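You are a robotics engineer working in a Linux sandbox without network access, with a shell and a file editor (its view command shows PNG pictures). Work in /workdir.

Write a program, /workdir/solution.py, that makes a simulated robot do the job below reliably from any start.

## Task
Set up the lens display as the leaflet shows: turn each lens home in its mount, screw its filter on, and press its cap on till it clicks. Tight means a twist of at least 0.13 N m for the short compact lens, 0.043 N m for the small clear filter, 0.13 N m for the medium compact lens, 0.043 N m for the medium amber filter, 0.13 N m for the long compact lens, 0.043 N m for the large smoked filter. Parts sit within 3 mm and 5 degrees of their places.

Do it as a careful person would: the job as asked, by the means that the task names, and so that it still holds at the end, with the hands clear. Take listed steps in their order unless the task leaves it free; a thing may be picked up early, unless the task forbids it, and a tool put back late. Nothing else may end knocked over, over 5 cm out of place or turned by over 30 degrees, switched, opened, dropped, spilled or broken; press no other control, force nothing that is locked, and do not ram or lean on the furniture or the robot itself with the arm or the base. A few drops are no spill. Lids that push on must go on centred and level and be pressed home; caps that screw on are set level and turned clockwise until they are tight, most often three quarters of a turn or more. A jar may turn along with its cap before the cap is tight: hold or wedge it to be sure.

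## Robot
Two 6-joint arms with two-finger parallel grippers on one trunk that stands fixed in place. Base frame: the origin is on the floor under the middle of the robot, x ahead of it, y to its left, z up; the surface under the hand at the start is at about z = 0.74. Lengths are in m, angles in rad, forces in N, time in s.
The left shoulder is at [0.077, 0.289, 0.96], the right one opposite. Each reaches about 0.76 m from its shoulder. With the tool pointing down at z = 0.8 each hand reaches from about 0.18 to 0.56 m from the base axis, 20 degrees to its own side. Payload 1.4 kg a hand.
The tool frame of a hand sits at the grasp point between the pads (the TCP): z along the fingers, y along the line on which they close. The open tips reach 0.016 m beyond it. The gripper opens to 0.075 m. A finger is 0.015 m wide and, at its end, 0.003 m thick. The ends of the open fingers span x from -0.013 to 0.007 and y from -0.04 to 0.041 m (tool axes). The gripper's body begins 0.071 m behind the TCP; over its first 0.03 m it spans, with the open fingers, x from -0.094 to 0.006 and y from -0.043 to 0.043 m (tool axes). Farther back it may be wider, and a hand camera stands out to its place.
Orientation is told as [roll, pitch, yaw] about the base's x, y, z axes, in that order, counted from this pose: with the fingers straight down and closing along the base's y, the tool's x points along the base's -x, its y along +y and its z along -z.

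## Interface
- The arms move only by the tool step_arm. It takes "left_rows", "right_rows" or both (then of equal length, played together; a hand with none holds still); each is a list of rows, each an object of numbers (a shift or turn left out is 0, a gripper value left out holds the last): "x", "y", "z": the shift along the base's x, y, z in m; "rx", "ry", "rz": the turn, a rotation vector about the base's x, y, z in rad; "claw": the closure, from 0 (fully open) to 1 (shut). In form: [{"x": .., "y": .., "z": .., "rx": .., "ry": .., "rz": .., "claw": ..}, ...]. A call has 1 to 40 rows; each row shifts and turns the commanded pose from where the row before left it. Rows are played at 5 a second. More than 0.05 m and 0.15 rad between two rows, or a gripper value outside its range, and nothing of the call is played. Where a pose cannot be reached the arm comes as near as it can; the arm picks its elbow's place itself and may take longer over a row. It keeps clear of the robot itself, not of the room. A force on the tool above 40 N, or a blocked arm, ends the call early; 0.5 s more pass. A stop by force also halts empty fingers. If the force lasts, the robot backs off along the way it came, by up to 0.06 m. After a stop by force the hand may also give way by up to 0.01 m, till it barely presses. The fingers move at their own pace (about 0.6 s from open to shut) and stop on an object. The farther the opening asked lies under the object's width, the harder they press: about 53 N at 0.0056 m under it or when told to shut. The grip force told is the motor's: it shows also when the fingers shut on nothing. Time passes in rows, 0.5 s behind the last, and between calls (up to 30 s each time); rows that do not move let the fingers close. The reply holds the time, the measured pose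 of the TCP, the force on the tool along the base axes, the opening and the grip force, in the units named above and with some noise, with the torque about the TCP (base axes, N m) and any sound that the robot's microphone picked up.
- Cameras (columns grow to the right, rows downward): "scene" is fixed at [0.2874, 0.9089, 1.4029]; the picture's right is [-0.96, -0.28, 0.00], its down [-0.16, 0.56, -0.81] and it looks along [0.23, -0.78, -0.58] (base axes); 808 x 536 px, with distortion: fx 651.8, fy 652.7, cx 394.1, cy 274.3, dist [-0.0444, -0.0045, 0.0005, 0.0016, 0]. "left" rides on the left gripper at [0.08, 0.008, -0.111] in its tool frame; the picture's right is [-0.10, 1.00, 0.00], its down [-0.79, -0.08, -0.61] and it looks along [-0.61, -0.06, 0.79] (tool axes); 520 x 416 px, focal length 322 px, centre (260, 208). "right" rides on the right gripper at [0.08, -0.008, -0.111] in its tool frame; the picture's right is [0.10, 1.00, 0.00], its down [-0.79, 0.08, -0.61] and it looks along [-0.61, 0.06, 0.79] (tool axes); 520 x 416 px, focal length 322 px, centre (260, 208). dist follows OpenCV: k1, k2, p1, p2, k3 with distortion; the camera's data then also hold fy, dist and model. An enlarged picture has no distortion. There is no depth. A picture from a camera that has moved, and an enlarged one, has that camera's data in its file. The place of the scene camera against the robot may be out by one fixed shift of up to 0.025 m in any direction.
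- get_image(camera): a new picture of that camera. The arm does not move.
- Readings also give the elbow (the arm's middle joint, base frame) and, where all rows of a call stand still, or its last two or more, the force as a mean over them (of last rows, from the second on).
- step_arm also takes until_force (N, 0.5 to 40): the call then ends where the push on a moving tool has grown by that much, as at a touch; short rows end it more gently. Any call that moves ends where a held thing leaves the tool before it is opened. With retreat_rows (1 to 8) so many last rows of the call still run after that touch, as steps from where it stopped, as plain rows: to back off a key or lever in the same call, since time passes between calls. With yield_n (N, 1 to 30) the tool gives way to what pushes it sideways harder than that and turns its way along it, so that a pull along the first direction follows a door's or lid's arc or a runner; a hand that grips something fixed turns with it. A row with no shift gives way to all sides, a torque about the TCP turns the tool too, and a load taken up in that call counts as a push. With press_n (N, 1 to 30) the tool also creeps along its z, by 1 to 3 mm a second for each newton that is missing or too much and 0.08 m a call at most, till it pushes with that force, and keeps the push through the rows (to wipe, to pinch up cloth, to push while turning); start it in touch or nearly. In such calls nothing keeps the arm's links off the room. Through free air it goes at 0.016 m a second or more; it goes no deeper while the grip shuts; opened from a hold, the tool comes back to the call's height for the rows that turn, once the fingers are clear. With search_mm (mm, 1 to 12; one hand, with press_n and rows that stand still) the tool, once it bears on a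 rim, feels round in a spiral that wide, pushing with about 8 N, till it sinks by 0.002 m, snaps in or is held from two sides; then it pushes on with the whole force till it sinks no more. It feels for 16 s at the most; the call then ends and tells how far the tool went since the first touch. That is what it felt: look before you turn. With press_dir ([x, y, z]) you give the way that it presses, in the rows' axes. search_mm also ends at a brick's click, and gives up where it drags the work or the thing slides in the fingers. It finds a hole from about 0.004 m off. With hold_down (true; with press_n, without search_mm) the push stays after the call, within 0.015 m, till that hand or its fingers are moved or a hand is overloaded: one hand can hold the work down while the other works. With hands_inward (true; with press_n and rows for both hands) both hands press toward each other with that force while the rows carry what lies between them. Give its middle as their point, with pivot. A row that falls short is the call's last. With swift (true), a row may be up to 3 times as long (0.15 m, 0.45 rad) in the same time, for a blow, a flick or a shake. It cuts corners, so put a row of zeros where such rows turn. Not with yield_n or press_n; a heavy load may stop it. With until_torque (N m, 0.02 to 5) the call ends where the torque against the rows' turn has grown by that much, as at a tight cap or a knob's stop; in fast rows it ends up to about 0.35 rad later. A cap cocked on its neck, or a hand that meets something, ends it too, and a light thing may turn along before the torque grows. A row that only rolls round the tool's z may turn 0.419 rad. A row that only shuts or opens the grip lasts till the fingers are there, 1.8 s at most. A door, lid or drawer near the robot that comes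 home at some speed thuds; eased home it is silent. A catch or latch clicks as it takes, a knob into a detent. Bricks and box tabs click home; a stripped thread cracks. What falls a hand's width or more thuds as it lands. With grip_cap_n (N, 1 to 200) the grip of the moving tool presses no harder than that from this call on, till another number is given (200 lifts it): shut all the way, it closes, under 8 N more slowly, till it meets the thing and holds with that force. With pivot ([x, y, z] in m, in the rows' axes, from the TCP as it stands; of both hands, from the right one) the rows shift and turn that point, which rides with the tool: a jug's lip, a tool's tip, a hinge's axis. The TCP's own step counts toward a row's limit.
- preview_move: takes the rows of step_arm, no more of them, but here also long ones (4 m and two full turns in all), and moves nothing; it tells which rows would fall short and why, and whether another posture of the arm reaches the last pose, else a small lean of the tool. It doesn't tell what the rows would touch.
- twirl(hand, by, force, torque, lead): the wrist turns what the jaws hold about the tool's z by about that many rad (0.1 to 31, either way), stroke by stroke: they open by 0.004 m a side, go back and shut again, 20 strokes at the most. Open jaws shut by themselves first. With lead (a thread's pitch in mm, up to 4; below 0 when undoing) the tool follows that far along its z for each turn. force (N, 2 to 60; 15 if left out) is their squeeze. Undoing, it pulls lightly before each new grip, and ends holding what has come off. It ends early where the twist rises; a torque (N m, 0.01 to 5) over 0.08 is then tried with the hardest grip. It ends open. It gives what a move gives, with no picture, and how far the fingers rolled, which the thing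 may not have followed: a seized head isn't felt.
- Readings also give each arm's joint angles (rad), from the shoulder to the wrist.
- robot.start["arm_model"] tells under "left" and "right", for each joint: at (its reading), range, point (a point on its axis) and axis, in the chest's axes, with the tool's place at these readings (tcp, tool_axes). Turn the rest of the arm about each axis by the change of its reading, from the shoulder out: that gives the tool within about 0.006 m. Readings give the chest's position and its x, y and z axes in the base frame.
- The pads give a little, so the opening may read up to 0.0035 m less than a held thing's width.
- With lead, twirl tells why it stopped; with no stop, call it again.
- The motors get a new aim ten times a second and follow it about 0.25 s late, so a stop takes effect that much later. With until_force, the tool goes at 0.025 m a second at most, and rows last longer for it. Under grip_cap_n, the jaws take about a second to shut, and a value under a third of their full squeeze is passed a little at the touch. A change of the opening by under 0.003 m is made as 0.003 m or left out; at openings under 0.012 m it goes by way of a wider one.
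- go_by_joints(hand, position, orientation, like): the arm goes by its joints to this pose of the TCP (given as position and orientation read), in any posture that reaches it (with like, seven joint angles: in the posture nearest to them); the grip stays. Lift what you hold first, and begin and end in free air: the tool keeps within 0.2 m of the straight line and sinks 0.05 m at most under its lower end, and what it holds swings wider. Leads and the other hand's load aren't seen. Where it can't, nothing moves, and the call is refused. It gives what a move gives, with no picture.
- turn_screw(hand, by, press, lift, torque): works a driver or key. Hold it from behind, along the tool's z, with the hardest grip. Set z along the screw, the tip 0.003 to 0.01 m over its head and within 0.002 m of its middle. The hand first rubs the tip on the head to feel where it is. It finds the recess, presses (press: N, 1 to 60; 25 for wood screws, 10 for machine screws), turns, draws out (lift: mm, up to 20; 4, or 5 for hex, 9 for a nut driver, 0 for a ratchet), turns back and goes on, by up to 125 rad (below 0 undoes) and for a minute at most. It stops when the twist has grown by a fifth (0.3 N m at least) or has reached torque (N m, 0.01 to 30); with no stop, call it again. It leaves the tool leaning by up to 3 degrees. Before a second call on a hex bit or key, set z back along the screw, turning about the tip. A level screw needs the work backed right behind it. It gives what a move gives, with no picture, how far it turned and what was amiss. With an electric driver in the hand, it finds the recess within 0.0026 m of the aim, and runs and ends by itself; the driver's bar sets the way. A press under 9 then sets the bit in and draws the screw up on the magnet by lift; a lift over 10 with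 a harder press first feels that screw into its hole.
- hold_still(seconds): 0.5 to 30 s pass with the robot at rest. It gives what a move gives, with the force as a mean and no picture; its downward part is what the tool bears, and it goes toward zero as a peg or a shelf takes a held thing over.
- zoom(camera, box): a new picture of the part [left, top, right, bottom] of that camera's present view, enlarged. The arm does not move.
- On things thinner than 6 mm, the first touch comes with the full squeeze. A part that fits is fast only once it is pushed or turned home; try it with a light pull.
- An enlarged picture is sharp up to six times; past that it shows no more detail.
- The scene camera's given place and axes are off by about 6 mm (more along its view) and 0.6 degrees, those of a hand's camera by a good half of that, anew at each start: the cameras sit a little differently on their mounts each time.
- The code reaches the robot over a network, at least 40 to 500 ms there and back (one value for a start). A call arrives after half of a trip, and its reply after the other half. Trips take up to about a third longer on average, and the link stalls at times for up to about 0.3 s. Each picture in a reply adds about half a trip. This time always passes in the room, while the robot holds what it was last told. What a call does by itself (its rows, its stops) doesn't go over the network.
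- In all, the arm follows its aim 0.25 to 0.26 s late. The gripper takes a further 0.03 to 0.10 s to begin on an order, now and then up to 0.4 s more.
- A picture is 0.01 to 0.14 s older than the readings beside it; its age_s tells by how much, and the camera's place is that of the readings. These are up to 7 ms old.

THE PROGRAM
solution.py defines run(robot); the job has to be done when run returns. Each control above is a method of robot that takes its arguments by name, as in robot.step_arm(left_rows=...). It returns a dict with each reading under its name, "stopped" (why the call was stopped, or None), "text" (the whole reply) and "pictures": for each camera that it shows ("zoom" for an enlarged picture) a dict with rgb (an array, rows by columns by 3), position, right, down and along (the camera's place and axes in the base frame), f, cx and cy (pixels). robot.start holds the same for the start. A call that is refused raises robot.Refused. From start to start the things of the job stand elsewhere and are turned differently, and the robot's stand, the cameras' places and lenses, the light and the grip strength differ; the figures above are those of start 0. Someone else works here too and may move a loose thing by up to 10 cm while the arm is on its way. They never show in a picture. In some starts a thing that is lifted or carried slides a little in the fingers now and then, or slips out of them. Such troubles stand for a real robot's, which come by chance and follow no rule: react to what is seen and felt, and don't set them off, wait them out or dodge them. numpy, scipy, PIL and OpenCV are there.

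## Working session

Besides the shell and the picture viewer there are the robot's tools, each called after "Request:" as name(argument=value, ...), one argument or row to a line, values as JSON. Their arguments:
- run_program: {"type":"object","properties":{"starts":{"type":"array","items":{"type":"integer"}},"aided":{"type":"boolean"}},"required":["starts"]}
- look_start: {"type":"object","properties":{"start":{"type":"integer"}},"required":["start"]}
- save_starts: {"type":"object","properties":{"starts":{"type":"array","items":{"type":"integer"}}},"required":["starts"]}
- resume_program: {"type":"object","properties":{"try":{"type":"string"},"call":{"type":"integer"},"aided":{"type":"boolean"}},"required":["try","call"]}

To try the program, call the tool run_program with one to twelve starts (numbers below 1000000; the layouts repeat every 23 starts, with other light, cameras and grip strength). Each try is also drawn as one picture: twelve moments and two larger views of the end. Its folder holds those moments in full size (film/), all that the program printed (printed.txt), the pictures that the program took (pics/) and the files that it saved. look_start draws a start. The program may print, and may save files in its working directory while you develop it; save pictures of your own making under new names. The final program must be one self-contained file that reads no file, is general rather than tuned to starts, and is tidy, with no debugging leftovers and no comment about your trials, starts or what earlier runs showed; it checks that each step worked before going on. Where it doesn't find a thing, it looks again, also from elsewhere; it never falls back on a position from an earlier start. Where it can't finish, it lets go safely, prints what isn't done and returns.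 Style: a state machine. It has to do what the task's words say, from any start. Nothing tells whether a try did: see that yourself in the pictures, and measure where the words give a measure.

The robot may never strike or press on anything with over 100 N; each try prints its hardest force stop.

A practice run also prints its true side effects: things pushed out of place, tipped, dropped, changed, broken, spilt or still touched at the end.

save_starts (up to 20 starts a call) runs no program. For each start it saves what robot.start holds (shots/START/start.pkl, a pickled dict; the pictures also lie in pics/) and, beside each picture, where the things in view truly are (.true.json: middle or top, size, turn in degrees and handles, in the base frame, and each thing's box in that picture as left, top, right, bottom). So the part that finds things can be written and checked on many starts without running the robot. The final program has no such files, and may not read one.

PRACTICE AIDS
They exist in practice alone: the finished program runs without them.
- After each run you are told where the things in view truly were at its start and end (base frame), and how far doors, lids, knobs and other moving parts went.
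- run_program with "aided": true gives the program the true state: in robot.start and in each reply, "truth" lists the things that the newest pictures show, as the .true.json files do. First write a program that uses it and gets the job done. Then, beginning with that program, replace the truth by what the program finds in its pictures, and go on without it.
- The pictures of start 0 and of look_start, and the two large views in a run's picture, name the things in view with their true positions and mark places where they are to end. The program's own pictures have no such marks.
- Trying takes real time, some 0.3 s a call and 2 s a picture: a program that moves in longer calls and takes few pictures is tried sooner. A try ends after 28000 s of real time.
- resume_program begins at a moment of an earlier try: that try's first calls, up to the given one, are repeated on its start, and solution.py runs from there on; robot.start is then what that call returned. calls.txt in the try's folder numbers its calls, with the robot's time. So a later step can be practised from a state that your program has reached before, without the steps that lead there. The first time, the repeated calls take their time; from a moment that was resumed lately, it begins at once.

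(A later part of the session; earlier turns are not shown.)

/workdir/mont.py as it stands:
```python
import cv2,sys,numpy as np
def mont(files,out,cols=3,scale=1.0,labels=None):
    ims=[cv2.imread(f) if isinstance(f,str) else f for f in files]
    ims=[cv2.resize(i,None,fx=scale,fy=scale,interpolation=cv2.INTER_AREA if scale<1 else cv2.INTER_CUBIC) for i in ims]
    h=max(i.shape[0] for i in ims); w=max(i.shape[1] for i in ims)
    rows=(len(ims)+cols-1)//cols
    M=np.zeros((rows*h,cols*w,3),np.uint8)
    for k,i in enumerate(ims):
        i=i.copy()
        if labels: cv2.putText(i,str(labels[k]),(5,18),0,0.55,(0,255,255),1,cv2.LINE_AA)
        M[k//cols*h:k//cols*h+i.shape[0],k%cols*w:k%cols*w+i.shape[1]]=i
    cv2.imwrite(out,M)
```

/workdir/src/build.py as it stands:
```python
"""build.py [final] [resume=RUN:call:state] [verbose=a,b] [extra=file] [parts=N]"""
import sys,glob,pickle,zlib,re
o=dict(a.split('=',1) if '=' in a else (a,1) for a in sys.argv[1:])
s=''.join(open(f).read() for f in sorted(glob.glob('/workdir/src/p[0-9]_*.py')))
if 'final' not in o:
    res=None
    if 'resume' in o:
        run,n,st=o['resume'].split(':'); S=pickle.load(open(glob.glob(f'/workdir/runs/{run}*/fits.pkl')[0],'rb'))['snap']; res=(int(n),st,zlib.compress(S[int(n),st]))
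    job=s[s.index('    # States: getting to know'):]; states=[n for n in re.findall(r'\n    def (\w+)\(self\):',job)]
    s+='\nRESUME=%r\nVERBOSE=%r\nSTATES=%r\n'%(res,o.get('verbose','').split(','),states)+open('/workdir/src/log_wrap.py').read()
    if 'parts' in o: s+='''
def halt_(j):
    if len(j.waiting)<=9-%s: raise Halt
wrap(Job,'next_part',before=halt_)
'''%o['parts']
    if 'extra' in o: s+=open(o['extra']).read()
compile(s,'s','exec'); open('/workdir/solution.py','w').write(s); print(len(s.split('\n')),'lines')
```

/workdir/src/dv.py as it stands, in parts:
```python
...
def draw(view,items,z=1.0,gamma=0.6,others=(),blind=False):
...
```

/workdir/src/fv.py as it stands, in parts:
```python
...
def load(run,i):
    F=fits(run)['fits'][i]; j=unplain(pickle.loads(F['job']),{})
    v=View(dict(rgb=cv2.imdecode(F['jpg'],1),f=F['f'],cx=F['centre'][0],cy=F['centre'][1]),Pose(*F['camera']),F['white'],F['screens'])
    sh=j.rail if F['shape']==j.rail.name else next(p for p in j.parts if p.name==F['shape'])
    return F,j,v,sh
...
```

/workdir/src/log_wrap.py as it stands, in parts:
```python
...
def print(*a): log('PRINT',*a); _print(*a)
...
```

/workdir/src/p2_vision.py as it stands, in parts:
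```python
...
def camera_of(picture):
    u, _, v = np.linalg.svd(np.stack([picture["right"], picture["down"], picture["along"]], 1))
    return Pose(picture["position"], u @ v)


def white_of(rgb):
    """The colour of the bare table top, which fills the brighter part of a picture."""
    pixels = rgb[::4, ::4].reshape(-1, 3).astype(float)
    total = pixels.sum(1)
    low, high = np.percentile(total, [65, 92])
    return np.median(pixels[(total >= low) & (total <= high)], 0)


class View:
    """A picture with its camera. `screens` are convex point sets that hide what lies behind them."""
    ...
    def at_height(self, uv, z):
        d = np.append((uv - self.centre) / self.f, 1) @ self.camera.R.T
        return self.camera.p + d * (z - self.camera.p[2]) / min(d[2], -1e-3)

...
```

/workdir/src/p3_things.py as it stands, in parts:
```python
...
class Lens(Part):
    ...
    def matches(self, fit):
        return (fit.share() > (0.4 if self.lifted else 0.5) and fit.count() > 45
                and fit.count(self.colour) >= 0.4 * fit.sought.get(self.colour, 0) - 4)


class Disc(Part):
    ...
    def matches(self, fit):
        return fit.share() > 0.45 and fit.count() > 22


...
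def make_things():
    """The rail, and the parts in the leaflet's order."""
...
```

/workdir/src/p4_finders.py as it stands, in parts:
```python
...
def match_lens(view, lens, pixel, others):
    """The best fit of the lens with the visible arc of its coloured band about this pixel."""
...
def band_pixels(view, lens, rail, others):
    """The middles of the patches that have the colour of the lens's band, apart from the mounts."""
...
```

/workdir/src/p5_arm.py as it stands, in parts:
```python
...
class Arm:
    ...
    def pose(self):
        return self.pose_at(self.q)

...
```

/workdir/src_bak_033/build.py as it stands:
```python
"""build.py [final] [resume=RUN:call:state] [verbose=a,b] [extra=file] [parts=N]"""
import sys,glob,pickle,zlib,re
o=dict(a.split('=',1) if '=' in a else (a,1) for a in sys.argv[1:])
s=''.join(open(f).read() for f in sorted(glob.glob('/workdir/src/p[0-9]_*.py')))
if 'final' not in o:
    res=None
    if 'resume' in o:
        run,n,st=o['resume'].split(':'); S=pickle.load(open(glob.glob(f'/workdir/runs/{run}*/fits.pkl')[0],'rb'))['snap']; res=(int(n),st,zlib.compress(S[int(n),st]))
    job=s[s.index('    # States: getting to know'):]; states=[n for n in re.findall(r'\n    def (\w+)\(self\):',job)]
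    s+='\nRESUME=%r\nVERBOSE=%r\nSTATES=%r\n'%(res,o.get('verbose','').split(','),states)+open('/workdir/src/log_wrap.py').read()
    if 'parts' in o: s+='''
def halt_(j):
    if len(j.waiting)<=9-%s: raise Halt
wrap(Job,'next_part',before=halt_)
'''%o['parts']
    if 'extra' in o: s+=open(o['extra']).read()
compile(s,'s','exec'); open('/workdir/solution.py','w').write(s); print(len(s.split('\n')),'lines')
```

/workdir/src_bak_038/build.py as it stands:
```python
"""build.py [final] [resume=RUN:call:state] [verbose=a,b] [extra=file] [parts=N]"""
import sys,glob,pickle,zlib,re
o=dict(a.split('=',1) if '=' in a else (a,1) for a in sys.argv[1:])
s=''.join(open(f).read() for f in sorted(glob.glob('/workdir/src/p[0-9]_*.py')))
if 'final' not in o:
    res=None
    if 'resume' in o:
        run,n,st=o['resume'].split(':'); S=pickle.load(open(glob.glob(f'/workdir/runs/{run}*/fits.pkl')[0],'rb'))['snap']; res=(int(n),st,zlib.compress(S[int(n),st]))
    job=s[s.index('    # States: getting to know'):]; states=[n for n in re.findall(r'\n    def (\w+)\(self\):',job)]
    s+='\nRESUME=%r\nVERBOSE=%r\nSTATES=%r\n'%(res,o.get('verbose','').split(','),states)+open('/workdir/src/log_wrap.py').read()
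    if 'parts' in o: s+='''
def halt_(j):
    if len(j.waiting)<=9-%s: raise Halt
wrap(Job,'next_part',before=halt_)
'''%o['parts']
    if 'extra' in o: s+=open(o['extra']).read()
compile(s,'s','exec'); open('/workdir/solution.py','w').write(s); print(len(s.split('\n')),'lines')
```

```bash
cd /workdir/src; cat dv.py | head -70; cat ../runs/038_start111/pics/103_zoom.json | head -c 900; python - <<'E'
from dv import *
fs=['021_left','026_left','031_left','103_zoom','108_zoom','112_left']
ims=[cv2.resize(cv2.imread(f'/workdir/runs/038_start111/pics/{f}.png')[...,::-1],(520,416)) for f in fs]
mont(ims,'../v/a.png',3,1.0,fs)
E
```

```text
import sys,pickle,glob,json,time
sys.path.append('/workdir'); sys.path.append('/workdir/dev')
from mont import mont
for f in sorted(glob.glob('/workdir/src/p[0-9]_*.py')): exec(compile(open(f).read(),f,'exec'))
np.set_printoptions(precision=4,suppress=True,linewidth=200)
NAMES={'short lens':'short compact lens','medium lens':'medium compact lens','long lens':'long compact lens','clear filter':'small clear filter','amber filter':'medium amber filter','smoked filter':'large smoked filter','small cap':'small pinch cap','medium cap':'medium pinch cap','large cap':'large pinch cap','lens display rail':'lens display rail'}
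def readpose(r,h):
    o=r[h+'_orientation']; return Pose(r[h+'_position'],turn(UP,o[2])@turn(Y,o[1])@turn(X,o[0])@FINGERS_DOWN)
def loadrun(run):
    L=pickle.load(open(f'/workdir/runs/{run}/log.pkl','rb')); T={}; W={}
    for l in L:
        for t in l.get('truth') or []: T.setdefault(t['name'],t)
        k,p=list(l['pictures'].items())[0]; h=l.get('hand'); l['pic']=p
        if k!='zoom' or not h: W.setdefault(h,white_of(p['rgb']))
        if h and 'read' in l:
            l['tool']=readpose(l['read'],h); l['gap']=l['read'][h+'_finger_gap']; l['view']=View(p,camera_of(p),W[h],[l['tool']@s for s in Fingers(l['gap']).screens(0.004)])
        else: l['view']=View(p,camera_of(p),W.get(h,white_of(p['rgb'])))
    return L,T
def draw(view,items,z=1.0,gamma=0.6,others=(),blind=False):
    im=cv2.LUT(view.rgb[...,::-1].copy(),((np.arange(256)/255)**gamma*255).astype(np.uint8))
    if blind: im[...,1]=np.minimum(im[...,1]+view.blind*40,255)
    im=cv2.resize(im,None,fx=z,fy=z,interpolation=cv2.INTER_CUBIC)
    for shape,pose in items:
        for e in shape.edges(pose.inverse()@view.camera.p):
            if not len(e.points): continue
            for u in e.seen_in(view,pose,[o for o in others if o is not shape])[1]: cv2.circle(im,tuple(int(x) for x in (u*z-0.5)*16),12,(0,0,255) if e.channel=='light' else (255,0,255),-1,cv2.LINE_AA,4)
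    return im
RUNS=[f'022_start{s}' for s in (1,2,3,6,9,12,14,21)]
def fingercal(L):
    for h in SIDE:
        ls=[l for l in L if l.get('hand')==h]; m=ls[0]['tool'].inverse()@ls[0]['view'].camera
        vs=[View(l['pic'],m,l['view'].white) for l in ls if l['tag']=='fingers' and l['gap']>0.07]; F=Fingers(0.075)
        best=max((fit_pose(vs,F,slide(vs[0],F,Pose(m.axis*d),0.008)[1],(0.002,0.001,0.0006),(.005,.005,.005,.002,.002,.002),prior=Pose()) for d in (-0.008,0,0.008)),key=Fit.count)
        m=best.pose.inverse()@m
        for l in ls: l['mount']=m; l['view']=View(l['pic'],l['tool']@m,l['view'].white,[l['tool']@s for s in Fingers(l['gap']).screens(0.001)])
class FakeRobot:
    def __init__(s,start): s.start=start
def setup(run):
    L=pickle.load(open(f'/workdir/runs/{run}/log.pkl','rb')); T={}; st=pickle.load(open('/workdir/shots/%s/start.pkl'%run.split('start')[1],'rb')); rail,parts=make_things(); arms={h:Arm(FakeRobot(st),h) for h in SIDE}; S=[]
    for l in L:
        for t in l.get('truth') or []: T.setdefault(t['name'],t)
        l['pic']=list(l['pictures'].values())[0]
        if l.get('hand'): l['gap']=l['read'][l['hand']+'_finger_gap']
    for h,a in arms.items():
        ls=[l for l in L if l.get('hand')==h]; a.white=np.median([white_of(l['pic']['rgb']) for l in ls if l['tag']=='survey'],0)
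        calibrate_camera(a,[l['pic'] for l in ls if l['tag']=='fingers' and l['gap']>0.07])
        for l in ls:
            if l['tag']!='rail': continue
            v=a.view_of(l['pic'],l['gap']); r=find_rail(v,rail)
            if r is None: continue
            f,rail.colours=r; rail.pose=Pose([*f.pose.p[:2],TABLE],turn(UP,math.atan2(f.pose.R[1,0],f.pose.R[0,0]))); f=fit_pose([v],rail,f.pose,(0.002,0.001,0.0007),(.05,.05,.05,.2,.2,.2))
            q=inverse(h,camera_of(l['pic'])@a.given_mount.inverse()); S.append((a,q,a.pose_at(q).inverse()@f.pose,np.linalg.inv(f.information+np.eye(6))*4+np.diag(np.square([.001,.001,.001,.003,.003,.003]))))
    calibrate_joints(list(arms.values()),rail,S)
    for l in L: l['view']=arms[l['hand']].view_of(l['pic'],l['gap']) if l.get('hand') else View(l['pic'],camera_of(l['pic']),white_of(l['pic']['rgb']))
    return L,T,arms,rail,parts
{"position": [0.4706, 0.2822, 0.9539], "right": [0.0685, 0.9976, 0.0027], "down": [0.4661, -0.0344, 0.8841], "along": [0.8821, -0.0593, -0.4673], "f": 484.3, "cx": 237.5, "cy": 312.4, "age_s": 0.041}
```

View /workdir/v/a.png

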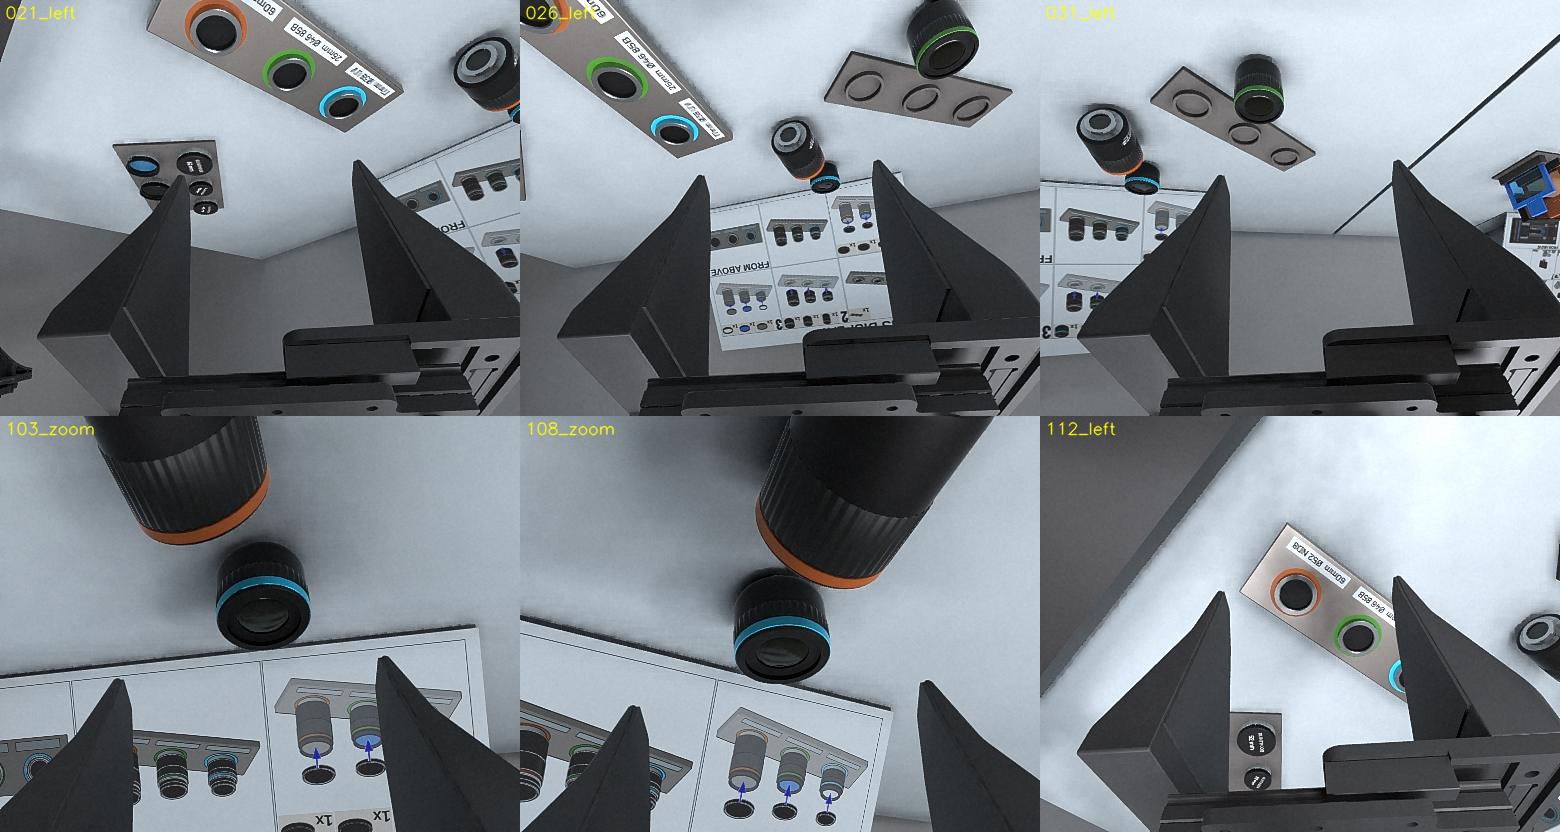

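```bash
cd /workdir/src; cat > pv.py <<'E'
from dv import *
def pic(run,name):
    d=json.load(open(f'/workdir/runs/{run}/pics/{name}.json')); d['rgb']=cv2.imread(f'/workdir/runs/{run}/pics/{name}.png')[...,::-1].copy(); return d
def pview(run,name,wname):
    p=pic(run,name); return View(p,camera_of(p),white_of(pic(run,wname)['rgb']))
E
cat > t43.py <<'E'
from pv import *
rail,parts=make_things(); L=parts[0]; ims=[]
for n in ('103_zoom','108_zoom','026_left','031_left'):
    v=pview('038_start111',n,'009_left'); print(n,v.white)
    px=band_pixels(v,L,rail,[]); print(px); it=[]
    for p in px:
        f=match_lens(v,L,p,[]); print(f.pose.p,f.pose.axis,f.sought,f.found,L.matches(f)); it.append((L,f.pose))
    ims.append(draw(v,it))
mont(ims,'../v/a.png',2,1.0,list('abcd'))
E
python t43.py; sed -n 95,135p ../runs/038_start111/calls.txt | tr '\n' ';'
```

```text
103_zoom [246. 235. 221.]
[array([265.7059, 170.1739])]
[0.6723 0.2829 0.7835] [-0.0374  0.0325  0.9988] {'yellow': 60, 'light': 116} {'yellow': 60, 'light': 90} True
108_zoom [246. 235. 221.]
[array([262.1481, 210.9523])]
[0.6697 0.2788 0.7834] [-0.0437  0.0384  0.9983] {'yellow': 60, 'light': 110} {'yellow': 60, 'light': 86} True
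026_left [246. 235. 221.]
[array([154.4546, 123.6927]), array([305.5   , 178.8106])]
[0.4797 0.1178 0.7852] [ 0.0519 -0.016   0.9985] {'yellow': 62, 'light': 104} {'yellow': 49, 'light': 40} True
[0.6806 0.2915 0.787 ] [-0.0006  0.0863  0.9963] {'yellow': 64, 'light': 101} {'yellow': 39, 'light': 80} True
031_left [246. 235. 221.]
[array([103.2353, 180.1706])]
[0.6988 0.2964 0.7916] [-0.0262 -0.0067  0.9996] {'yellow': 64, 'light': 100} {'yellow': 40, 'light': 75} True
95 155.1 s hold_still;96 155.3 s get_image;97 157.4 s step_arm;98 158.4 s go_by_joints;99 159.6 s hold_still;100 159.8 s get_image;101 161.9 s step_arm;102 162.9 s go_by_joints;103 164.1 s hold_still;104 164.4 s get_image;105 166.5 s step_arm;106 167.5 s go_by_joints;107 168.7 s hold_still;108 168.9 s get_image;109 171.0 s step_arm;110 172.0 s go_by_joints;111 173.2 s hold_still;112 173.5 s get_image;113 176.2 s step_arm;114 177.1 s go_by_joints;115 178.4 s hold_still;116 178.6 s get_image;117 180.7 s step_arm;118 181.7 s go_by_joints;119 182.9 s hold_still;120 183.2 s get_image;121 185.3 s step_arm;122 186.2 s go_by_joints;123 187.5 s hold_still;124 187.7 s get_image;125 189.8 s step_arm;126 190.8 s go_by_joints;127 192.0 s hold_still;128 192.3 s get_image;129 194.4 s step_arm;130 195.4 s go_by_joints;131 196.7 s hold_still;132 196.9 s get_image;133 199.1 s step_arm;134 200.0 s go_by_joints;135 201.3 s hold_still;
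```

View /workdir/v/a.png

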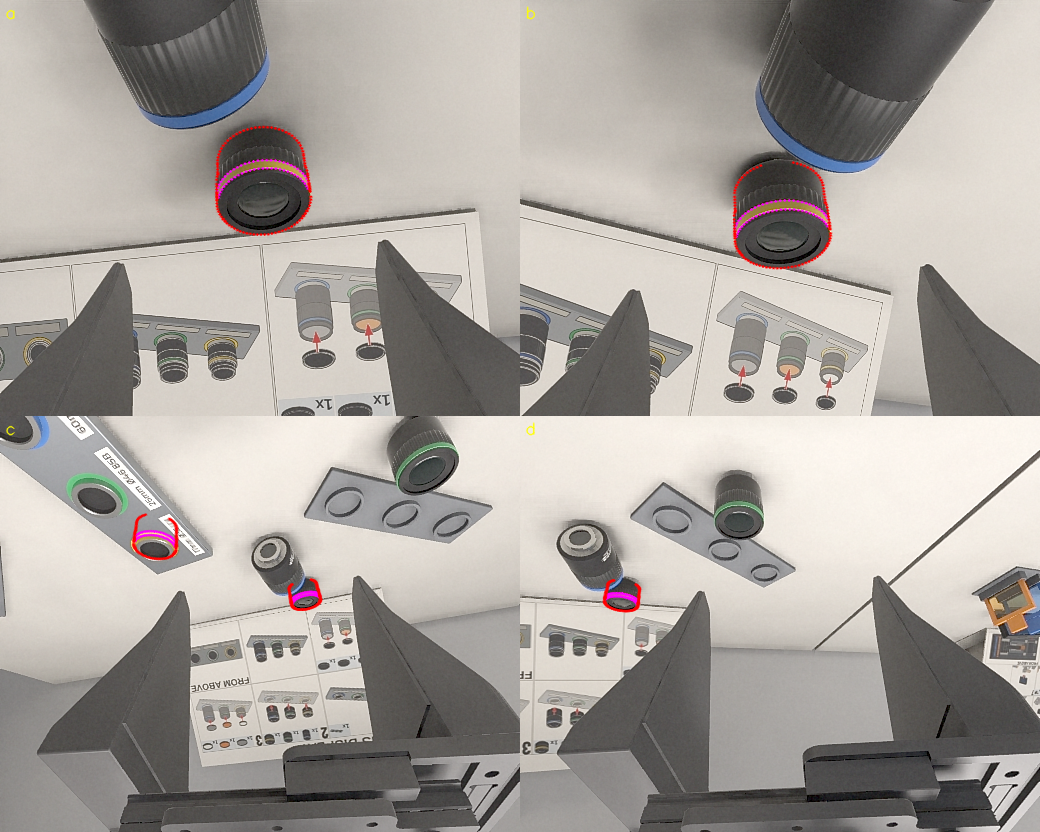

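```bash
cd /workdir/runs; for s in 105 107; do ls 038_start$s/film | tr '\n' ' '; echo; grep -v "step_arm$\|hold_still$\|go_by_joints$\|get_image$\|zoom$" 038_start$s/calls.txt | head; done; python - <<'E'
import cv2,numpy as np
a=[cv2.imread(f'/workdir/runs/038_start{s}/film.png')[:600] for s in (105,107)]
cv2.imwrite('/workdir/v/a.png',np.vstack(a))
E
```

```text
00_0s.png 01_48s.png 02_92s.png 03_179s.png 04_293s.png 05_447s.png 06_723s.png 07_889s.png 08_1097s.png 09_1351s.png 10_1665s.png 11_1951s.png 
00_0s.png 01_49s.png 02_84s.png 03_166s.png 04_263s.png 05_365s.png 06_558s.png 07_726s.png 08_895s.png 09_1105s.png 10_1299s.png 11_1533s.png 
```

View /workdir/v/a.png

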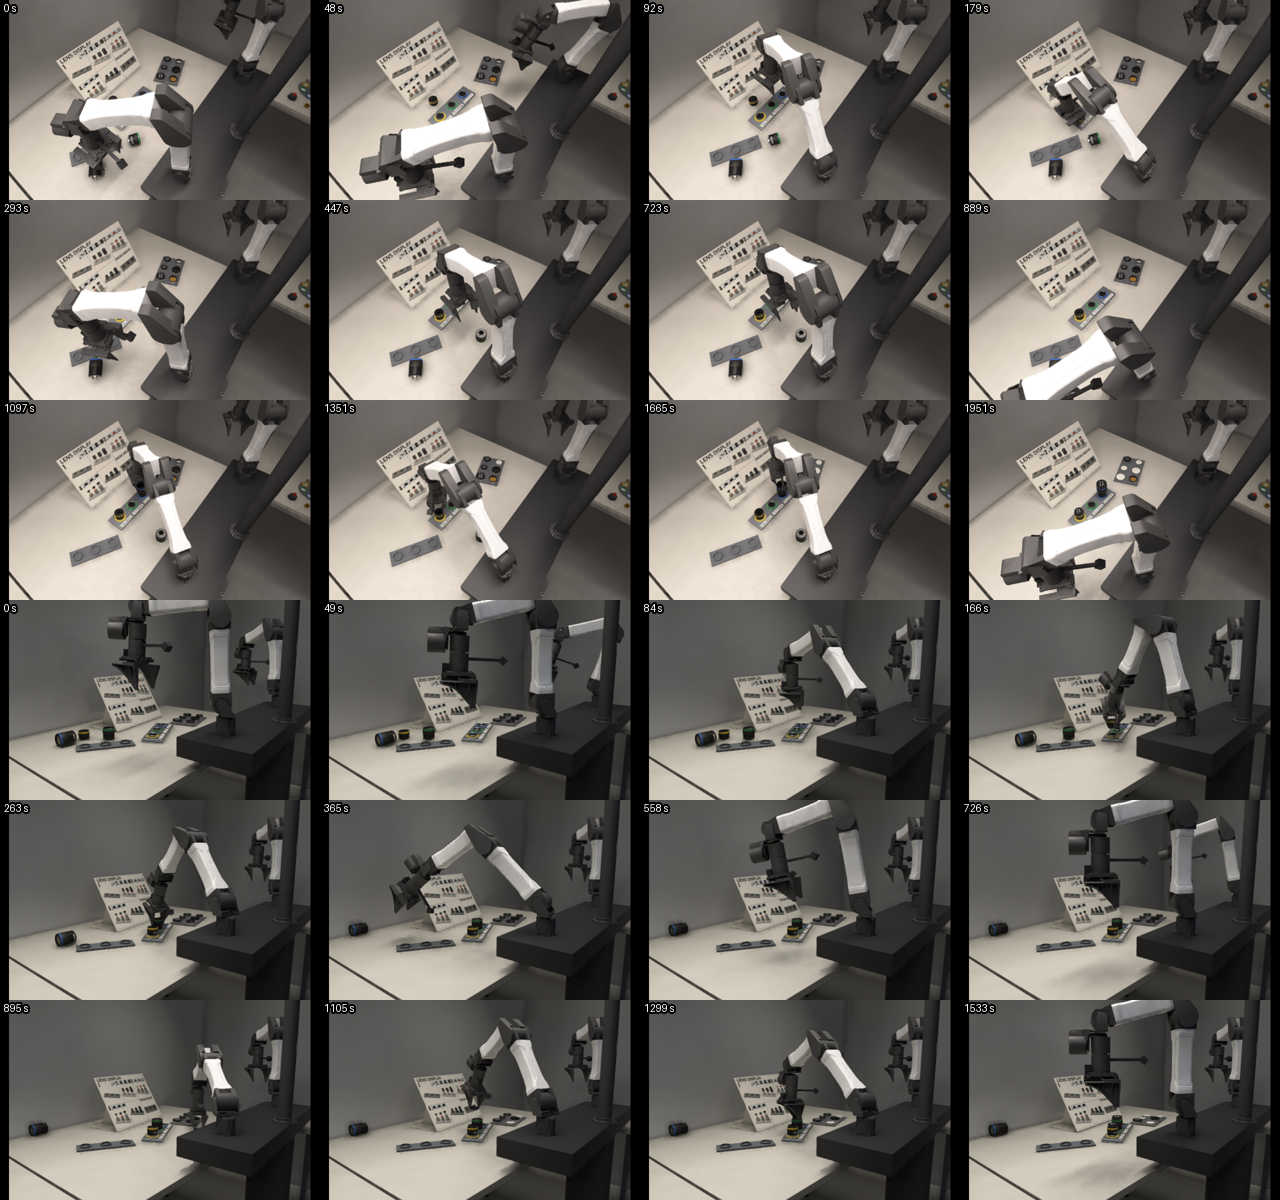

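```bash
cd /workdir/src; cat > pm.py <<'E'
"""pm.py 038_start107 t0 t1 [max] : montage of the program's pictures between two times"""
import sys,glob,cv2,os,re
sys.path.append('/workdir/dev'); from mont import mont
run,t0,t1=sys.argv[1],float(sys.argv[2]),float(sys.argv[3]); mx=int(sys.argv[4]) if len(sys.argv)>4 else 12
T={int(l.split()[0]):float(l.split()[1]) for l in open(f'/workdir/runs/{run}/calls.txt')}
fs=sorted((int(os.path.basename(f).split('_')[0]),f) for f in glob.glob(f'/workdir/runs/{run}/pics/*.png'))
fs=[(n,f) for n,f in fs if n and t0<=T.get(n,-1)<=t1]; print(len(fs)); fs=fs[:mx]
mont([cv2.resize(cv2.imread(f),(390,312)) for n,f in fs],'/workdir/v/a.png',4,1.0,[f'{os.path.basename(f)[:-4]} {T[n]:.0f}s' for n,f in fs])
E
python pm.py 038_start107 275 375 16
```

```text
7
```

View /workdir/v/a.png

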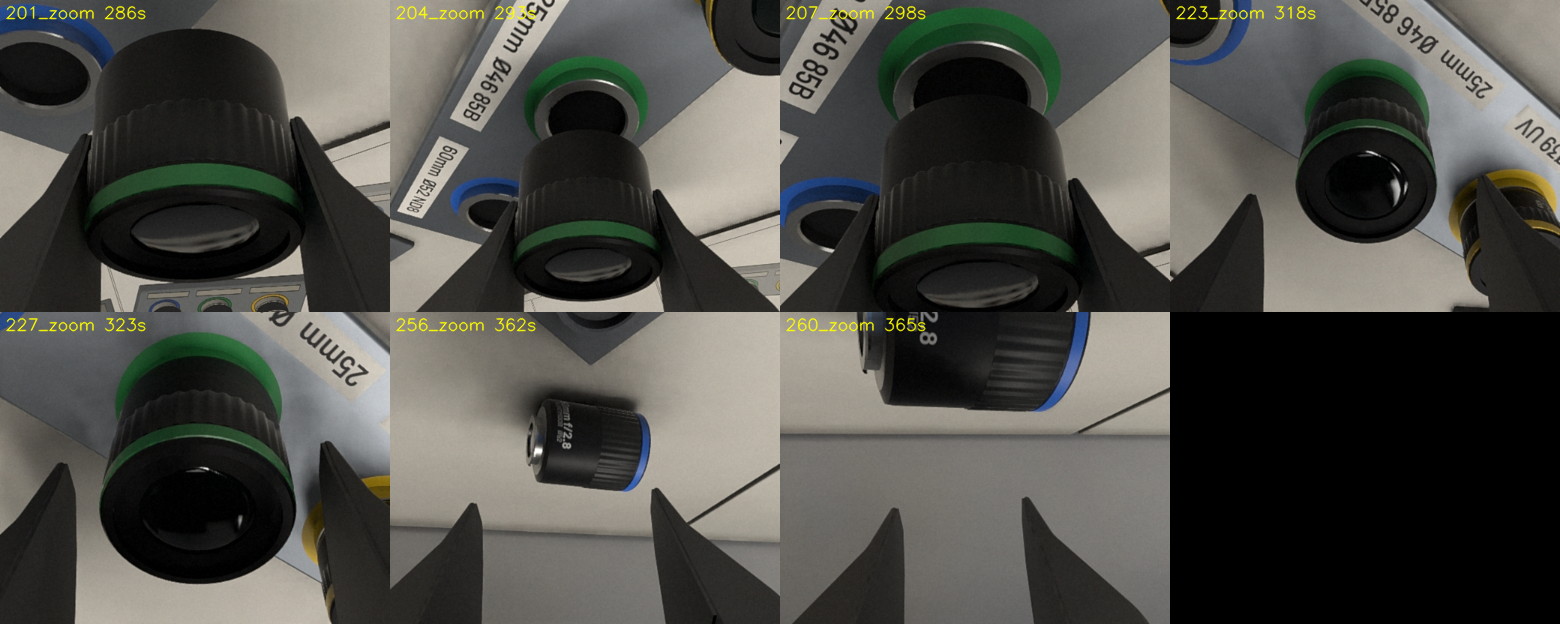

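```bash
cd /workdir/src; sed -n 248,275p ../runs/038_start107/calls.txt | tr '\n' ';'; echo; cat > t44.py <<'E'
from pv import *
rail,parts=make_things(); L=parts[2]
import os
for f in sorted(glob.glob('/workdir/runs/038_start107/pics/*.png'),key=lambda f:int(os.path.basename(f).split('_')[0])):
    n=os.path.basename(f)[:-4]
    if int(n.split('_')[0])>300 or 'right' in n or 'scene' in n: continue
    v=pview('038_start107',n,'000_left')
    for p in band_pixels(v,L,rail,[]):
        w=v.at_height(p,0.78)
        if w[1]>0.35:
            f=match_lens(v,L,p,[]); print(n,v.camera.p,f.pose.p,f.pose.axis,L.matches(f))
E
python t44.py; python pm.py 038_start107 355 420 12
```

```text
248 352.8 s step_arm;249 353.7 s go_by_joints;250 354.9 s hold_still;251 355.0 s zoom;252 356.4 s step_arm;253 357.2 s step_arm;254 358.7 s step_arm;255 361.0 s step_arm;256 361.8 s go_by_joints;257 363.0 s hold_still;258 363.1 s zoom;259 364.5 s step_arm;260 365.4 s step_arm;261 366.9 s step_arm;262 368.4 s step_arm;263 369.2 s go_by_joints;264 370.4 s hold_still;265 370.5 s zoom;266 372.1 s step_arm;267 373.0 s go_by_joints;268 374.1 s hold_still;269 374.3 s zoom;270 380.4 s step_arm;271 381.3 s go_by_joints;272 382.5 s hold_still;273 382.6 s get_image;274 384.6 s step_arm;275 385.5 s go_by_joints;
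000_left [0.1876 0.4636 1.1313] [0.618  0.5374 0.7773] [-0.0037  1.      0.0074] True
009_left [0.2071 0.3543 1.0872] [0.6233 0.5308 0.7707] [0.0121 0.9999 0.0005] True
010_zoom [0.2071 0.3542 1.0872] [0.6179 0.53   0.7748] [-0.017   0.9997  0.0193] True
026_left [0.1803 0.2957 1.0387] [0.6184 0.5351 0.7693] [-0.057   0.9972  0.048 ] True
030_left [0.1629 0.3591 1.0383] [0.6162 0.5362 0.7645] [-0.1451  0.986   0.0827] True
083_left [0.4001 0.0985 0.9954] [0.6703 0.5505 0.7671] [-0.0866  0.9945  0.0597] False
181_zoom [0.4399 0.3281 0.9325] [0.625  0.4794 0.8205] [ 0.5155 -0.0299  0.8564] False
256_zoom [0.477  0.4345 0.9088] [0.6575 0.5404 0.7687] [-0.0244  0.9996  0.0153] False
260_zoom [0.5488 0.4643 0.8413] [0.6871 0.5527 0.7568] [ 0.003   1.     -0.0058] True
278_zoom [0.548  0.4663 0.8406] [0.8738 0.5445 0.7595] [ 0.0673  0.9974 -0.0249] True
282_zoom [0.4738 0.441  0.8959] [0.8571 0.5421 0.7653] [ 0.0736  0.9966 -0.0365] True
286_zoom [0.4863 0.3469 0.9234] [0.8687 0.538  0.7669] [0.036  0.9989 0.0286] False
293_zoom [0.5267 0.4095 0.8892] [0.8821 0.551  0.7549] [-0.0619  0.998   0.0132] True
8
```

View /workdir/v/a.png

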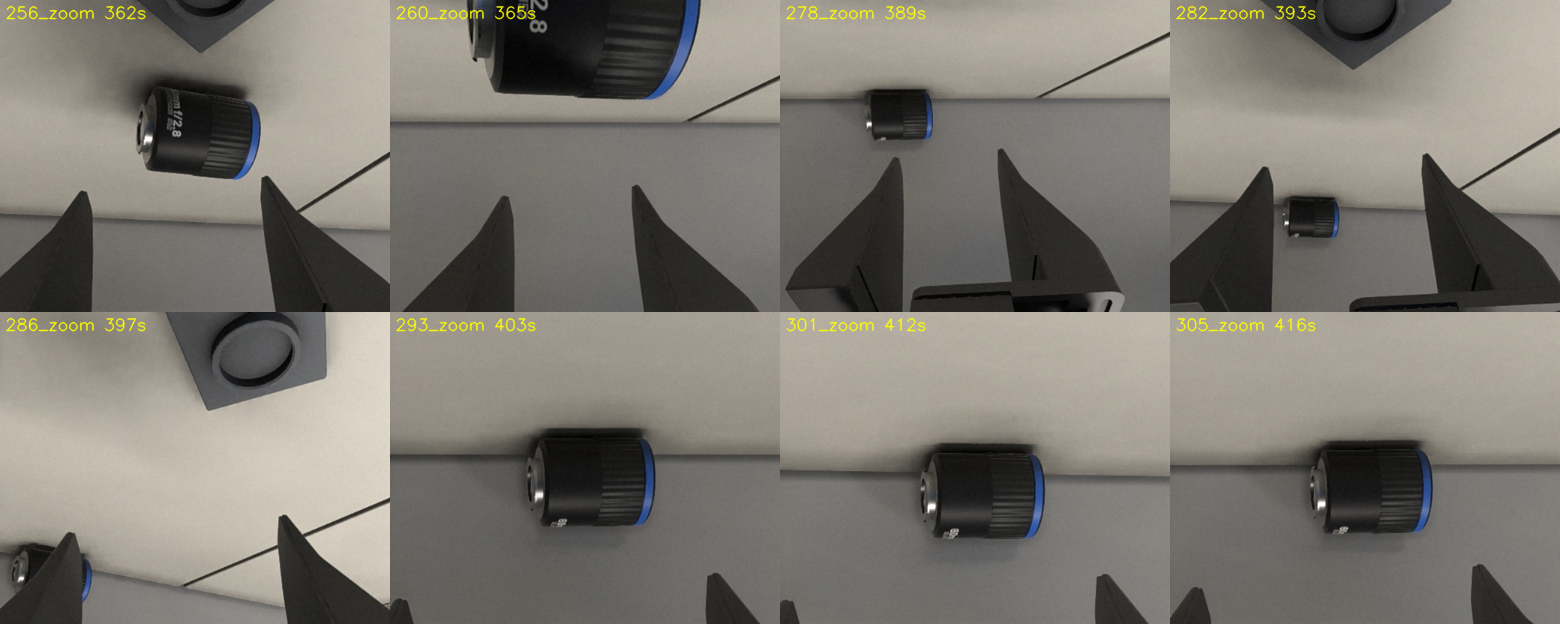

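```bash
cd /workdir/src; cp ../solution.py ../final_038.py; python build.py parts=3 verbose=roll; cat log_wrap.py | head -120
```

```text
2263 lines


# ======== development logging (not part of the final program) ========
import pickle, time, traceback, zlib
NAMES={'short lens':'short compact lens','medium lens':'medium compact lens','long lens':'long compact lens','clear filter':'small clear filter','amber filter':'medium amber filter','smoked filter':'large smoked filter','small cap':'small pinch cap','medium cap':'medium pinch cap','large cap':'large pinch cap','lens display rail':'lens display rail'}
TRACE=[]; LOGF=[]; FITS=[]; TRUTH={}; CUR={'n':0,'clock':0,'job':None}; SNAP={}
def acos_(x): return math.acos(max(-1,min(1,x)))
def mm(v): return '['+' '.join('%.1f'%(x*1000) for x in np.ravel(v))+']'
def log(*a): LOGF.append('%4d %6.1f '%(CUR['n'],CUR['clock'])+' '.join(str(x) for x in a))
class Spy:
    def __init__(s,robot): s._r=robot; s.start=robot.start; s.Refused=robot.Refused
    def __getattr__(s,name):
        f=getattr(s._r,name)
        def call(**k):
            r=f(**k); CUR['n']+=1; CUR['clock']=r.get('clock',CUR['clock'])
            for t in r.get('truth') or []: TRUTH[t['name']]=t
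            tx=r.get('text',''); j=CUR['job']
            if j and j.part and j.arm:
                a=j.arm; pic=list(r.get('pictures',{}).values()) if name in('zoom','get_image') else []; t=TRUTH.get(NAMES[j.part.name])
                TRACE.append(dict(n=CUR['n'],call=name,clock=r.get('clock'),hand=a.hand,part=j.part.name,pos=r.get(a.hand+'_position'),ori=r.get(a.hand+'_orientation'),cam=[(p['position'],p['right'],p['down'],p['along'],p.get('age_s')) for p in pic],true=t and (t['centre'],t['tilt'],t['yaw']),hold=(a.hold.p,a.hold.R) if a.held else None,offsets=a.offsets,shift=a.shift,aim=a.aim,F=r.get(a.hand+'_ft_force')))
            if name=='step_arm':
                h='left' if 'left_rows' in k else 'right'
                snd=[l for l in tx.split('\n') if any(w in l.lower() for w in ('sound','click','thud','crack','heard'))]
                if r['stopped'] or snd: log('      !',r['stopped'],snd)
                if CUR.get('verbose'): log('        rows',len(k[h+'_rows']),'F',r[h+'_ft_force'],'T',r[h+'_wrist_torque'],'gap',r[h+'_finger_gap'],'z %.4f'%r[h+'_position'][2])
            return r
        return call
def wrap(cls,name,after=None,before=None):
    f=getattr(cls,name)
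    def g(self,*a,**k):
        n=CUR['n']; b=before(self,*a,**k) if before else None
        r=f(self,*a,**k)
        if after: after(self,r,CUR['n']-n,b,*a,**k)
        return r
    g.__name__=name; setattr(cls,name,g)
def tr(p):
    t=TRUTH.get(NAMES[p.name]); return '' if not t else 'true %s tilt %s yaw %s'%(mm(t['centre']),t['tilt'],t['yaw'])
def snap(j):
    r=[a.robot for a in j.arms]; pics=j.pictures; j.robot=None; j.pictures=[]
    for a in j.arms: a.robot=None; a.reply={k:v for k,v in a.reply.items() if k!='pictures'}; a.first_picture=dict(a.first_picture,rgb=np.zeros((416,520,0),np.uint8))
    c=j.clutter; room=c and c.room
    if c: c.room=np.float16(room)
    b=pickle.dumps(plain(j,{}))
    if c: c.room=room
    j.robot=r[0]; j.pictures=pics
    for a in j.arms: a.robot=r[0]
    return b
def plain(o,memo):
    if id(o) in memo: return memo[id(o)]
    if isinstance(o,(Job,Arm,Part,Rail,Pose,Move,View,Clutter)):
        d={'__cls':type(o).__name__}; memo[id(o)]=d
        for k,v in o.__dict__.items():
            if not callable(v): d[k]=plain(v,memo)
        return d
    if isinstance(o,list): return [plain(x,memo) for x in o]
    if isinstance(o,tuple): return tuple(plain(x,memo) for x in o)
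    return o
def unplain(o,memo):
    if id(o) in memo: return memo[id(o)]
    if isinstance(o,dict) and '__cls' in o:
        x=object.__new__(globals()[o['__cls']]); memo[id(o)]=x
        for k,v in o.items():
            if k!='__cls': setattr(x,k,unplain(v,memo))
        return x
    if isinstance(o,list): return [unplain(x,memo) for x in o]
    if isinstance(o,tuple): return tuple(unplain(x,memo) for x in o)
    return o
def enter(name):
    def before(j):
        p=j.part; log('==',name,p.name if p else '',j.arm.hand if j.arm else '',(mm(p.middle) if p.pose is not None else 'nowhere')+' '+tr(p) if p else '')
        CUR['verbose']=name in VERBOSE
        if name not in ('survey','calibrate'): SNAP[CUR['n'],name]=snap(j)
    return before
for s_ in STATES: wrap(Job,s_,before=enter(s_))
def after_plan(j,r,n,b):
    m=j.move
    if m: log('   move',m.arm.hand,'lean %.0f cost %.1f'%(acos_(-m.grip.axis[2])/DEG*np.sign(1e-6-m.grip.R[2,0]),m.cost),'seat' if m.place is None else mm(m.place.p)+str(m.place.axis.round(1)),'spots',len(j.free()))
wrap(Job,'plan',after_plan)
def after_cal(j,r,n,b):
    for a in j.arms: log('   ',a.hand,(a.offsets/DEG).round(1),mm(a.shift))
    for p in j.parts: log('   ',p.name,'nowhere' if p.pose is None else mm(p.middle)+str(p.pose.axis.round(2)),tr(p))
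    pickle.dump([(a.hand,q,p) for a,q,p in j.pictures],open('survey.pkl','wb'))
wrap(Job,'calibrate',after_cal)
_fit_pose=fit_pose; LAST=[]
def fit_pose(*a,**k):
    f=_fit_pose(*a,**k); LAST.append(f); return f
def keep(view,j,**k):
    FITS.append(dict(n=CUR['n'],jpg=cv2.imencode('.png',view.rgb)[1],f=view.f,centre=view.centre,camera=(view.camera.p,view.camera.R),white=view.white,screens=view.screens,job=snap(j),**k))
def after_match(j,f,n,b,view,shape,guess,reach,spread,tilts=()):
    held=j.arm.held is shape and not shape.seated; ok=shape.matches(f)
    log('    match#%d'%len(FITS),shape.name,'held' if held else '','OK' if ok else 'FAIL','%.2f %d'%(f.share(),f.count()),'d',mm(f.pose.p-guess.p),'tilt %.1f'%(angle_between(f.pose.axis,guess.axis)/DEG))
    keep(view,j,kind='match',shape=shape.name,guess=(guess.p,guess.R),fit=(f.pose.p,f.pose.R),reach=reach,spread=spread,ok=ok,truth=dict(TRUTH))
wrap(Job,'match',after_match,lambda *a,**k:LAST.clear())
LEADS=[]
wrap(Arm,'nudge',lambda a,r,n,b,goal,point:LEADS.append((CUR['n'],a.hand,b,a.q,a.aim-a.give(a.q,a.load),a.pose@point-goal@point)),lambda a,*x:a.q)
def after_sync(a,r,n,b):
    if length(a.pose.p-b[0].p)>0.002: log('    sync moved',mm(a.pose.p-b[0].p),'lead',(b[1]/DEG).round(1),((a.aim-a.q)/DEG).round(1))
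wrap(Arm,'sync',after_sync,lambda a:(a.pose,a.aim-a.q))
wrap(Job,'sits',lambda j,r,n,b:log('    sits',r))
def after_search(j,r,n,b,views,wanted):
    if len(views)==1:
        p=wanted[0]; log('    search#%d'%len(FITS),p.name,'nowhere' if p.pose is None else mm(p.middle)+str(p.pose.axis.round(2)),tr(p))
        keep(views[0],j,kind='search',shape=p.name,fit=None if p.pose is None else (p.pose.p,p.pose.R),ok=p.pose is not None)
    LAST.clear()
wrap(Job,'search',after_search)
def after_settle(a,r,n,b,goal,across,height,point=np.zeros(3)): log('    settle',b,'->',mm(a.pose@point-goal@point),'rot %.1f'%(length(a.pose.gap_to(goal)[3:])/DEG),'calls',n)
wrap(Arm,'settle',after_settle,lambda a,goal,across,height,point=np.zeros(3):mm(a.pose@point-goal@point))
wrap(Arm,'lower',lambda a,r,n,b,goal,push:log('    lower',mm(a.pose.p-goal.p),'rot %.1f'%(length(a.pose.gap_to(goal)[3:])/DEG),'calls',n,tr(a.held) if a.held else ''))
wrap(Arm,'set_gap',lambda a,r,n,b,gap,squeeze=None:log('    grip',mm(a.gap),a.reply[a.hand+'_grasp_force'],'moved',mm(a.pose.p-b)) if gap==0 else None,lambda a,*x,**k:a.pose.p)
def after_follow(a,r,n,b,poses,load=None,**o):
    if load is not None and load[2]==-3.5: SEG.append('%.0f%s:%.2f'%((0.5-rotvec(a.pose.R@b.R.T)[2])%(2*math.pi)/DEG-0.5/DEG,'' if not r else '*' if 'torque' in r else '!',a.twist))
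SEG=[]
wrap(Arm,'follow',after_follow,lambda a,*x,**k:a.pose)
wrap(Job,'stroke',lambda j,r,n,b,grips:log('    stroke %d of %d'%(r[0]*5,len(grips.p)*5-5),'FIRM' if r[1] else '','lean %.0f'%(acos_(-j.arm.pose.axis[2])/DEG),' '.join(SEG),'gap',mm(j.arm.gap),tr(j.part)),lambda *a:SEG.clear())
wrap(Arm,'rest',lambda a,r,n,b:log('    rest calls',n,mm(a.pose.p-b)) if n>1 else None,lambda a:a.pose.p)
wrap(Job,'over_seat',lambda j,r,n,b,offset:log('    over_seat shift',mm(r.p-j.arm.placing(j.part.seat()).p-offset)) if length(r.p-j.arm.placing(j.part.seat()).p-offset)>1e-4 else None)
wrap(Job,'sight_held',lambda j,r,n,b:log('    bite',mm((j.arm.hold.inverse()@Fingers(j.arm.gap).points())[:,2].min()),'lean %.0f'%(acos_(-j.arm.hold.axis[2])/DEG)))
wrap(Arm,'press',lambda a,r,n,b,load,rows=2,at=None:log('    press',load[:3],'moved',mm(a.pose.p-at.p),'rot %.1f'%(length(a.pose.gap_to(at)[3:])/DEG),'F',a.reply[a.hand+'_ft_force'],'gap',mm(a.gap)) if at is not None else None)
_print=print
def print(*a): log('PRINT',*a); _print(*a)
```

Request:
run_program(
  starts=[105,107,111],
  aided=true,
)

```text
start 105: the program ran to its end; ended at 654 s after 445 calls; force stops 0; side effects: none; picture: runs/039_start105/film.png
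truly, at the start (base frame, m): lens display rail middle [0.472, 0.122, 0.752], turned -91.0 degrees; short compact lens middle [0.577, 0.164, 0.76], turned 10.0 degrees; small clear filter middle [0.458, -0.322, 0.759], turned -101.0 degrees; small pinch cap middle [0.505, -0.22, 0.759], turned -96.0 degrees; medium compact lens middle [0.338, 0.274, 0.767], turned 145.0 degrees; medium amber filter middle [0.405, -0.171, 0.759], turned -81.0 degrees; medium pinch cap middle [0.531, -0.296, 0.759], turned -82.0 degrees; long compact lens middle [0.381, 0.481, 0.769], turned 132.0 degrees; large smoked filter middle [0.431, -0.246, 0.759], turned -61.0 degrees; large pinch cap middle [0.478, -0.145, 0.759], turned -68.0 degrees; lens holder middle [0.455, 0.417, 0.747], turned -121.0 degrees; filter board middle [0.468, -0.233, 0.747], turned -71.0 degrees
truly, at the end (base frame, m): lens display rail middle [0.472, 0.123, 0.752], turned -91.0 degrees; short compact lens middle [0.482, 0.214, 0.778], turned -48.0 degrees; small clear filter middle [0.458, -0.322, 0.759], turned -101.0 degrees; small pinch cap middle [0.505, -0.22, 0.759], turned -96.0 degrees; medium compact lens middle [0.481, 0.122, 0.785], turned -167.0 degrees; medium amber filter middle [0.405, -0.171, 0.759], turned -81.0 degrees; medium pinch cap middle [0.531, -0.296, 0.759], turned -82.0 degrees; long compact lens middle [0.48, 0.03, 0.797], turned 101.0 degrees; large smoked filter middle [0.431, -0.246, 0.759], turned -61.0 degrees; large pinch cap middle [0.478, -0.145, 0.759], turned -68.0 degrees; leaflet middle [0.742, 0.052, 0.873], turned -91.0 degrees; filter board middle [0.468, -0.233, 0.747], turned -71.0 degrees; lens holder middle [0.454, 0.414, 0.747], turned -120.0 degrees
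medium lens: the right arm was stopped on its way (stopped in row 10 (right hand): the held thing left the tool; the commanded pose is now the measured one)
long lens: the left arm was stopped on its way (stopped in row 6 (left hand): the held thing left the tool; the commanded pose is now the measured one)

start 107: the program ran to its end; ended at 538 s after 391 calls; force stops 0; side effects: none; picture: runs/039_start107/film.png
truly, at the start (base frame, m): lens display rail middle [0.482, 0.132, 0.752], turned -63.0 degrees; short compact lens middle [0.69, 0.419, 0.76], turned 23.0 degrees; small clear filter middle [0.491, -0.263, 0.759], turned -107.0 degrees; small pinch cap middle [0.549, -0.167, 0.759], turned -102.0 degrees; medium compact lens middle [0.601, 0.347, 0.767], turned 95.0 degrees; medium amber filter middle [0.454, -0.108, 0.759], turned -87.0 degrees; medium pinch cap middle [0.567, -0.245, 0.759], turned -88.0 degrees; long compact lens middle [0.681, 0.513, 0.769], turned -92.0 degrees; large smoked filter middle [0.473, -0.185, 0.759], turned -67.0 degrees; large pinch cap middle [0.53, -0.09, 0.759], turned -74.0 degrees; lens holder middle [0.535, 0.42, 0.747], turned -122.0 degrees; filter board middle [0.511, -0.176, 0.747], turned -77.0 degrees
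truly, at the end (base frame, m): lens display rail middle [0.482, 0.132, 0.752], turned -63.0 degrees; short compact lens middle [0.449, 0.219, 0.778], turned -87.0 degrees; small clear filter middle [0.491, -0.263, 0.759], turned -107.0 degrees; small pinch cap middle [0.549, -0.167, 0.759], turned -102.0 degrees; medium compact lens middle [0.49, 0.136, 0.785], turned 14.0 degrees; medium amber filter middle [0.454, -0.108, 0.759], turned -87.0 degrees; medium pinch cap middle [0.567, -0.245, 0.759], turned -88.0 degrees; long compact lens middle [0.532, 0.054, 0.797], turned 62.0 degrees; large smoked filter middle [0.473, -0.185, 0.759], turned -67.0 degrees; large pinch cap middle [0.53, -0.09, 0.759], turned -74.0 degrees; filter board middle [0.511, -0.176, 0.747], turned -77.0 degrees; leaflet middle [0.771, 0.056, 0.873], turned -83.0 degrees; lens holder middle [0.534, 0.42, 0.747], turned -122.0 degrees

start 111: the program ran to its end; ended at 507 s after 335 calls; force stops 0; side effects: none; picture: runs/039_start111/film.png
truly, at the start (base frame, m): lens display rail middle [0.387, 0.103, 0.752], turned -172.0 degrees; short compact lens middle [0.666, 0.278, 0.76], turned 138.0 degrees; small clear filter middle [0.463, -0.287, 0.759], turned -77.0 degrees; small pinch cap middle [0.466, -0.175, 0.759], turned -72.0 degrees; medium compact lens middle [0.432, 0.419, 0.767], turned 112.0 degrees; medium amber filter middle [0.354, -0.169, 0.759], turned -57.0 degrees; medium pinch cap middle [0.52, -0.234, 0.759], turned -58.0 degrees; long compact lens middle [0.56, 0.252, 0.769], turned -172.0 degrees; large smoked filter middle [0.409, -0.228, 0.759], turned -37.0 degrees; large pinch cap middle [0.412, -0.116, 0.759], turned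 -44.0 degrees; lens holder middle [0.535, 0.42, 0.747], turned -122.0 degrees; filter board middle [0.437, -0.201, 0.747], turned -47.0 degrees
truly, at the end (base frame, m): lens display rail middle [0.387, 0.103, 0.752], turned -172.0 degrees; short compact lens middle [0.479, 0.107, 0.778], turned 66.0 degrees; small clear filter middle [0.463, -0.287, 0.759], turned -77.0 degrees; medium compact lens middle [0.388, 0.094, 0.785], turned -9.0 degrees; medium amber filter middle [0.354, -0.169, 0.759], turned -57.0 degrees; long compact lens middle [0.297, 0.081, 0.797], turned -15.0 degrees; large smoked filter middle [0.409, -0.228, 0.759], turned -37.0 degrees; large pinch cap middle [0.412, -0.116, 0.759], turned -44.0 degrees; filter board middle [0.437, -0.201, 0.747], turned -47.0 degrees; lens holder middle [0.535, 0.42, 0.747], turned -122.0 degrees
```

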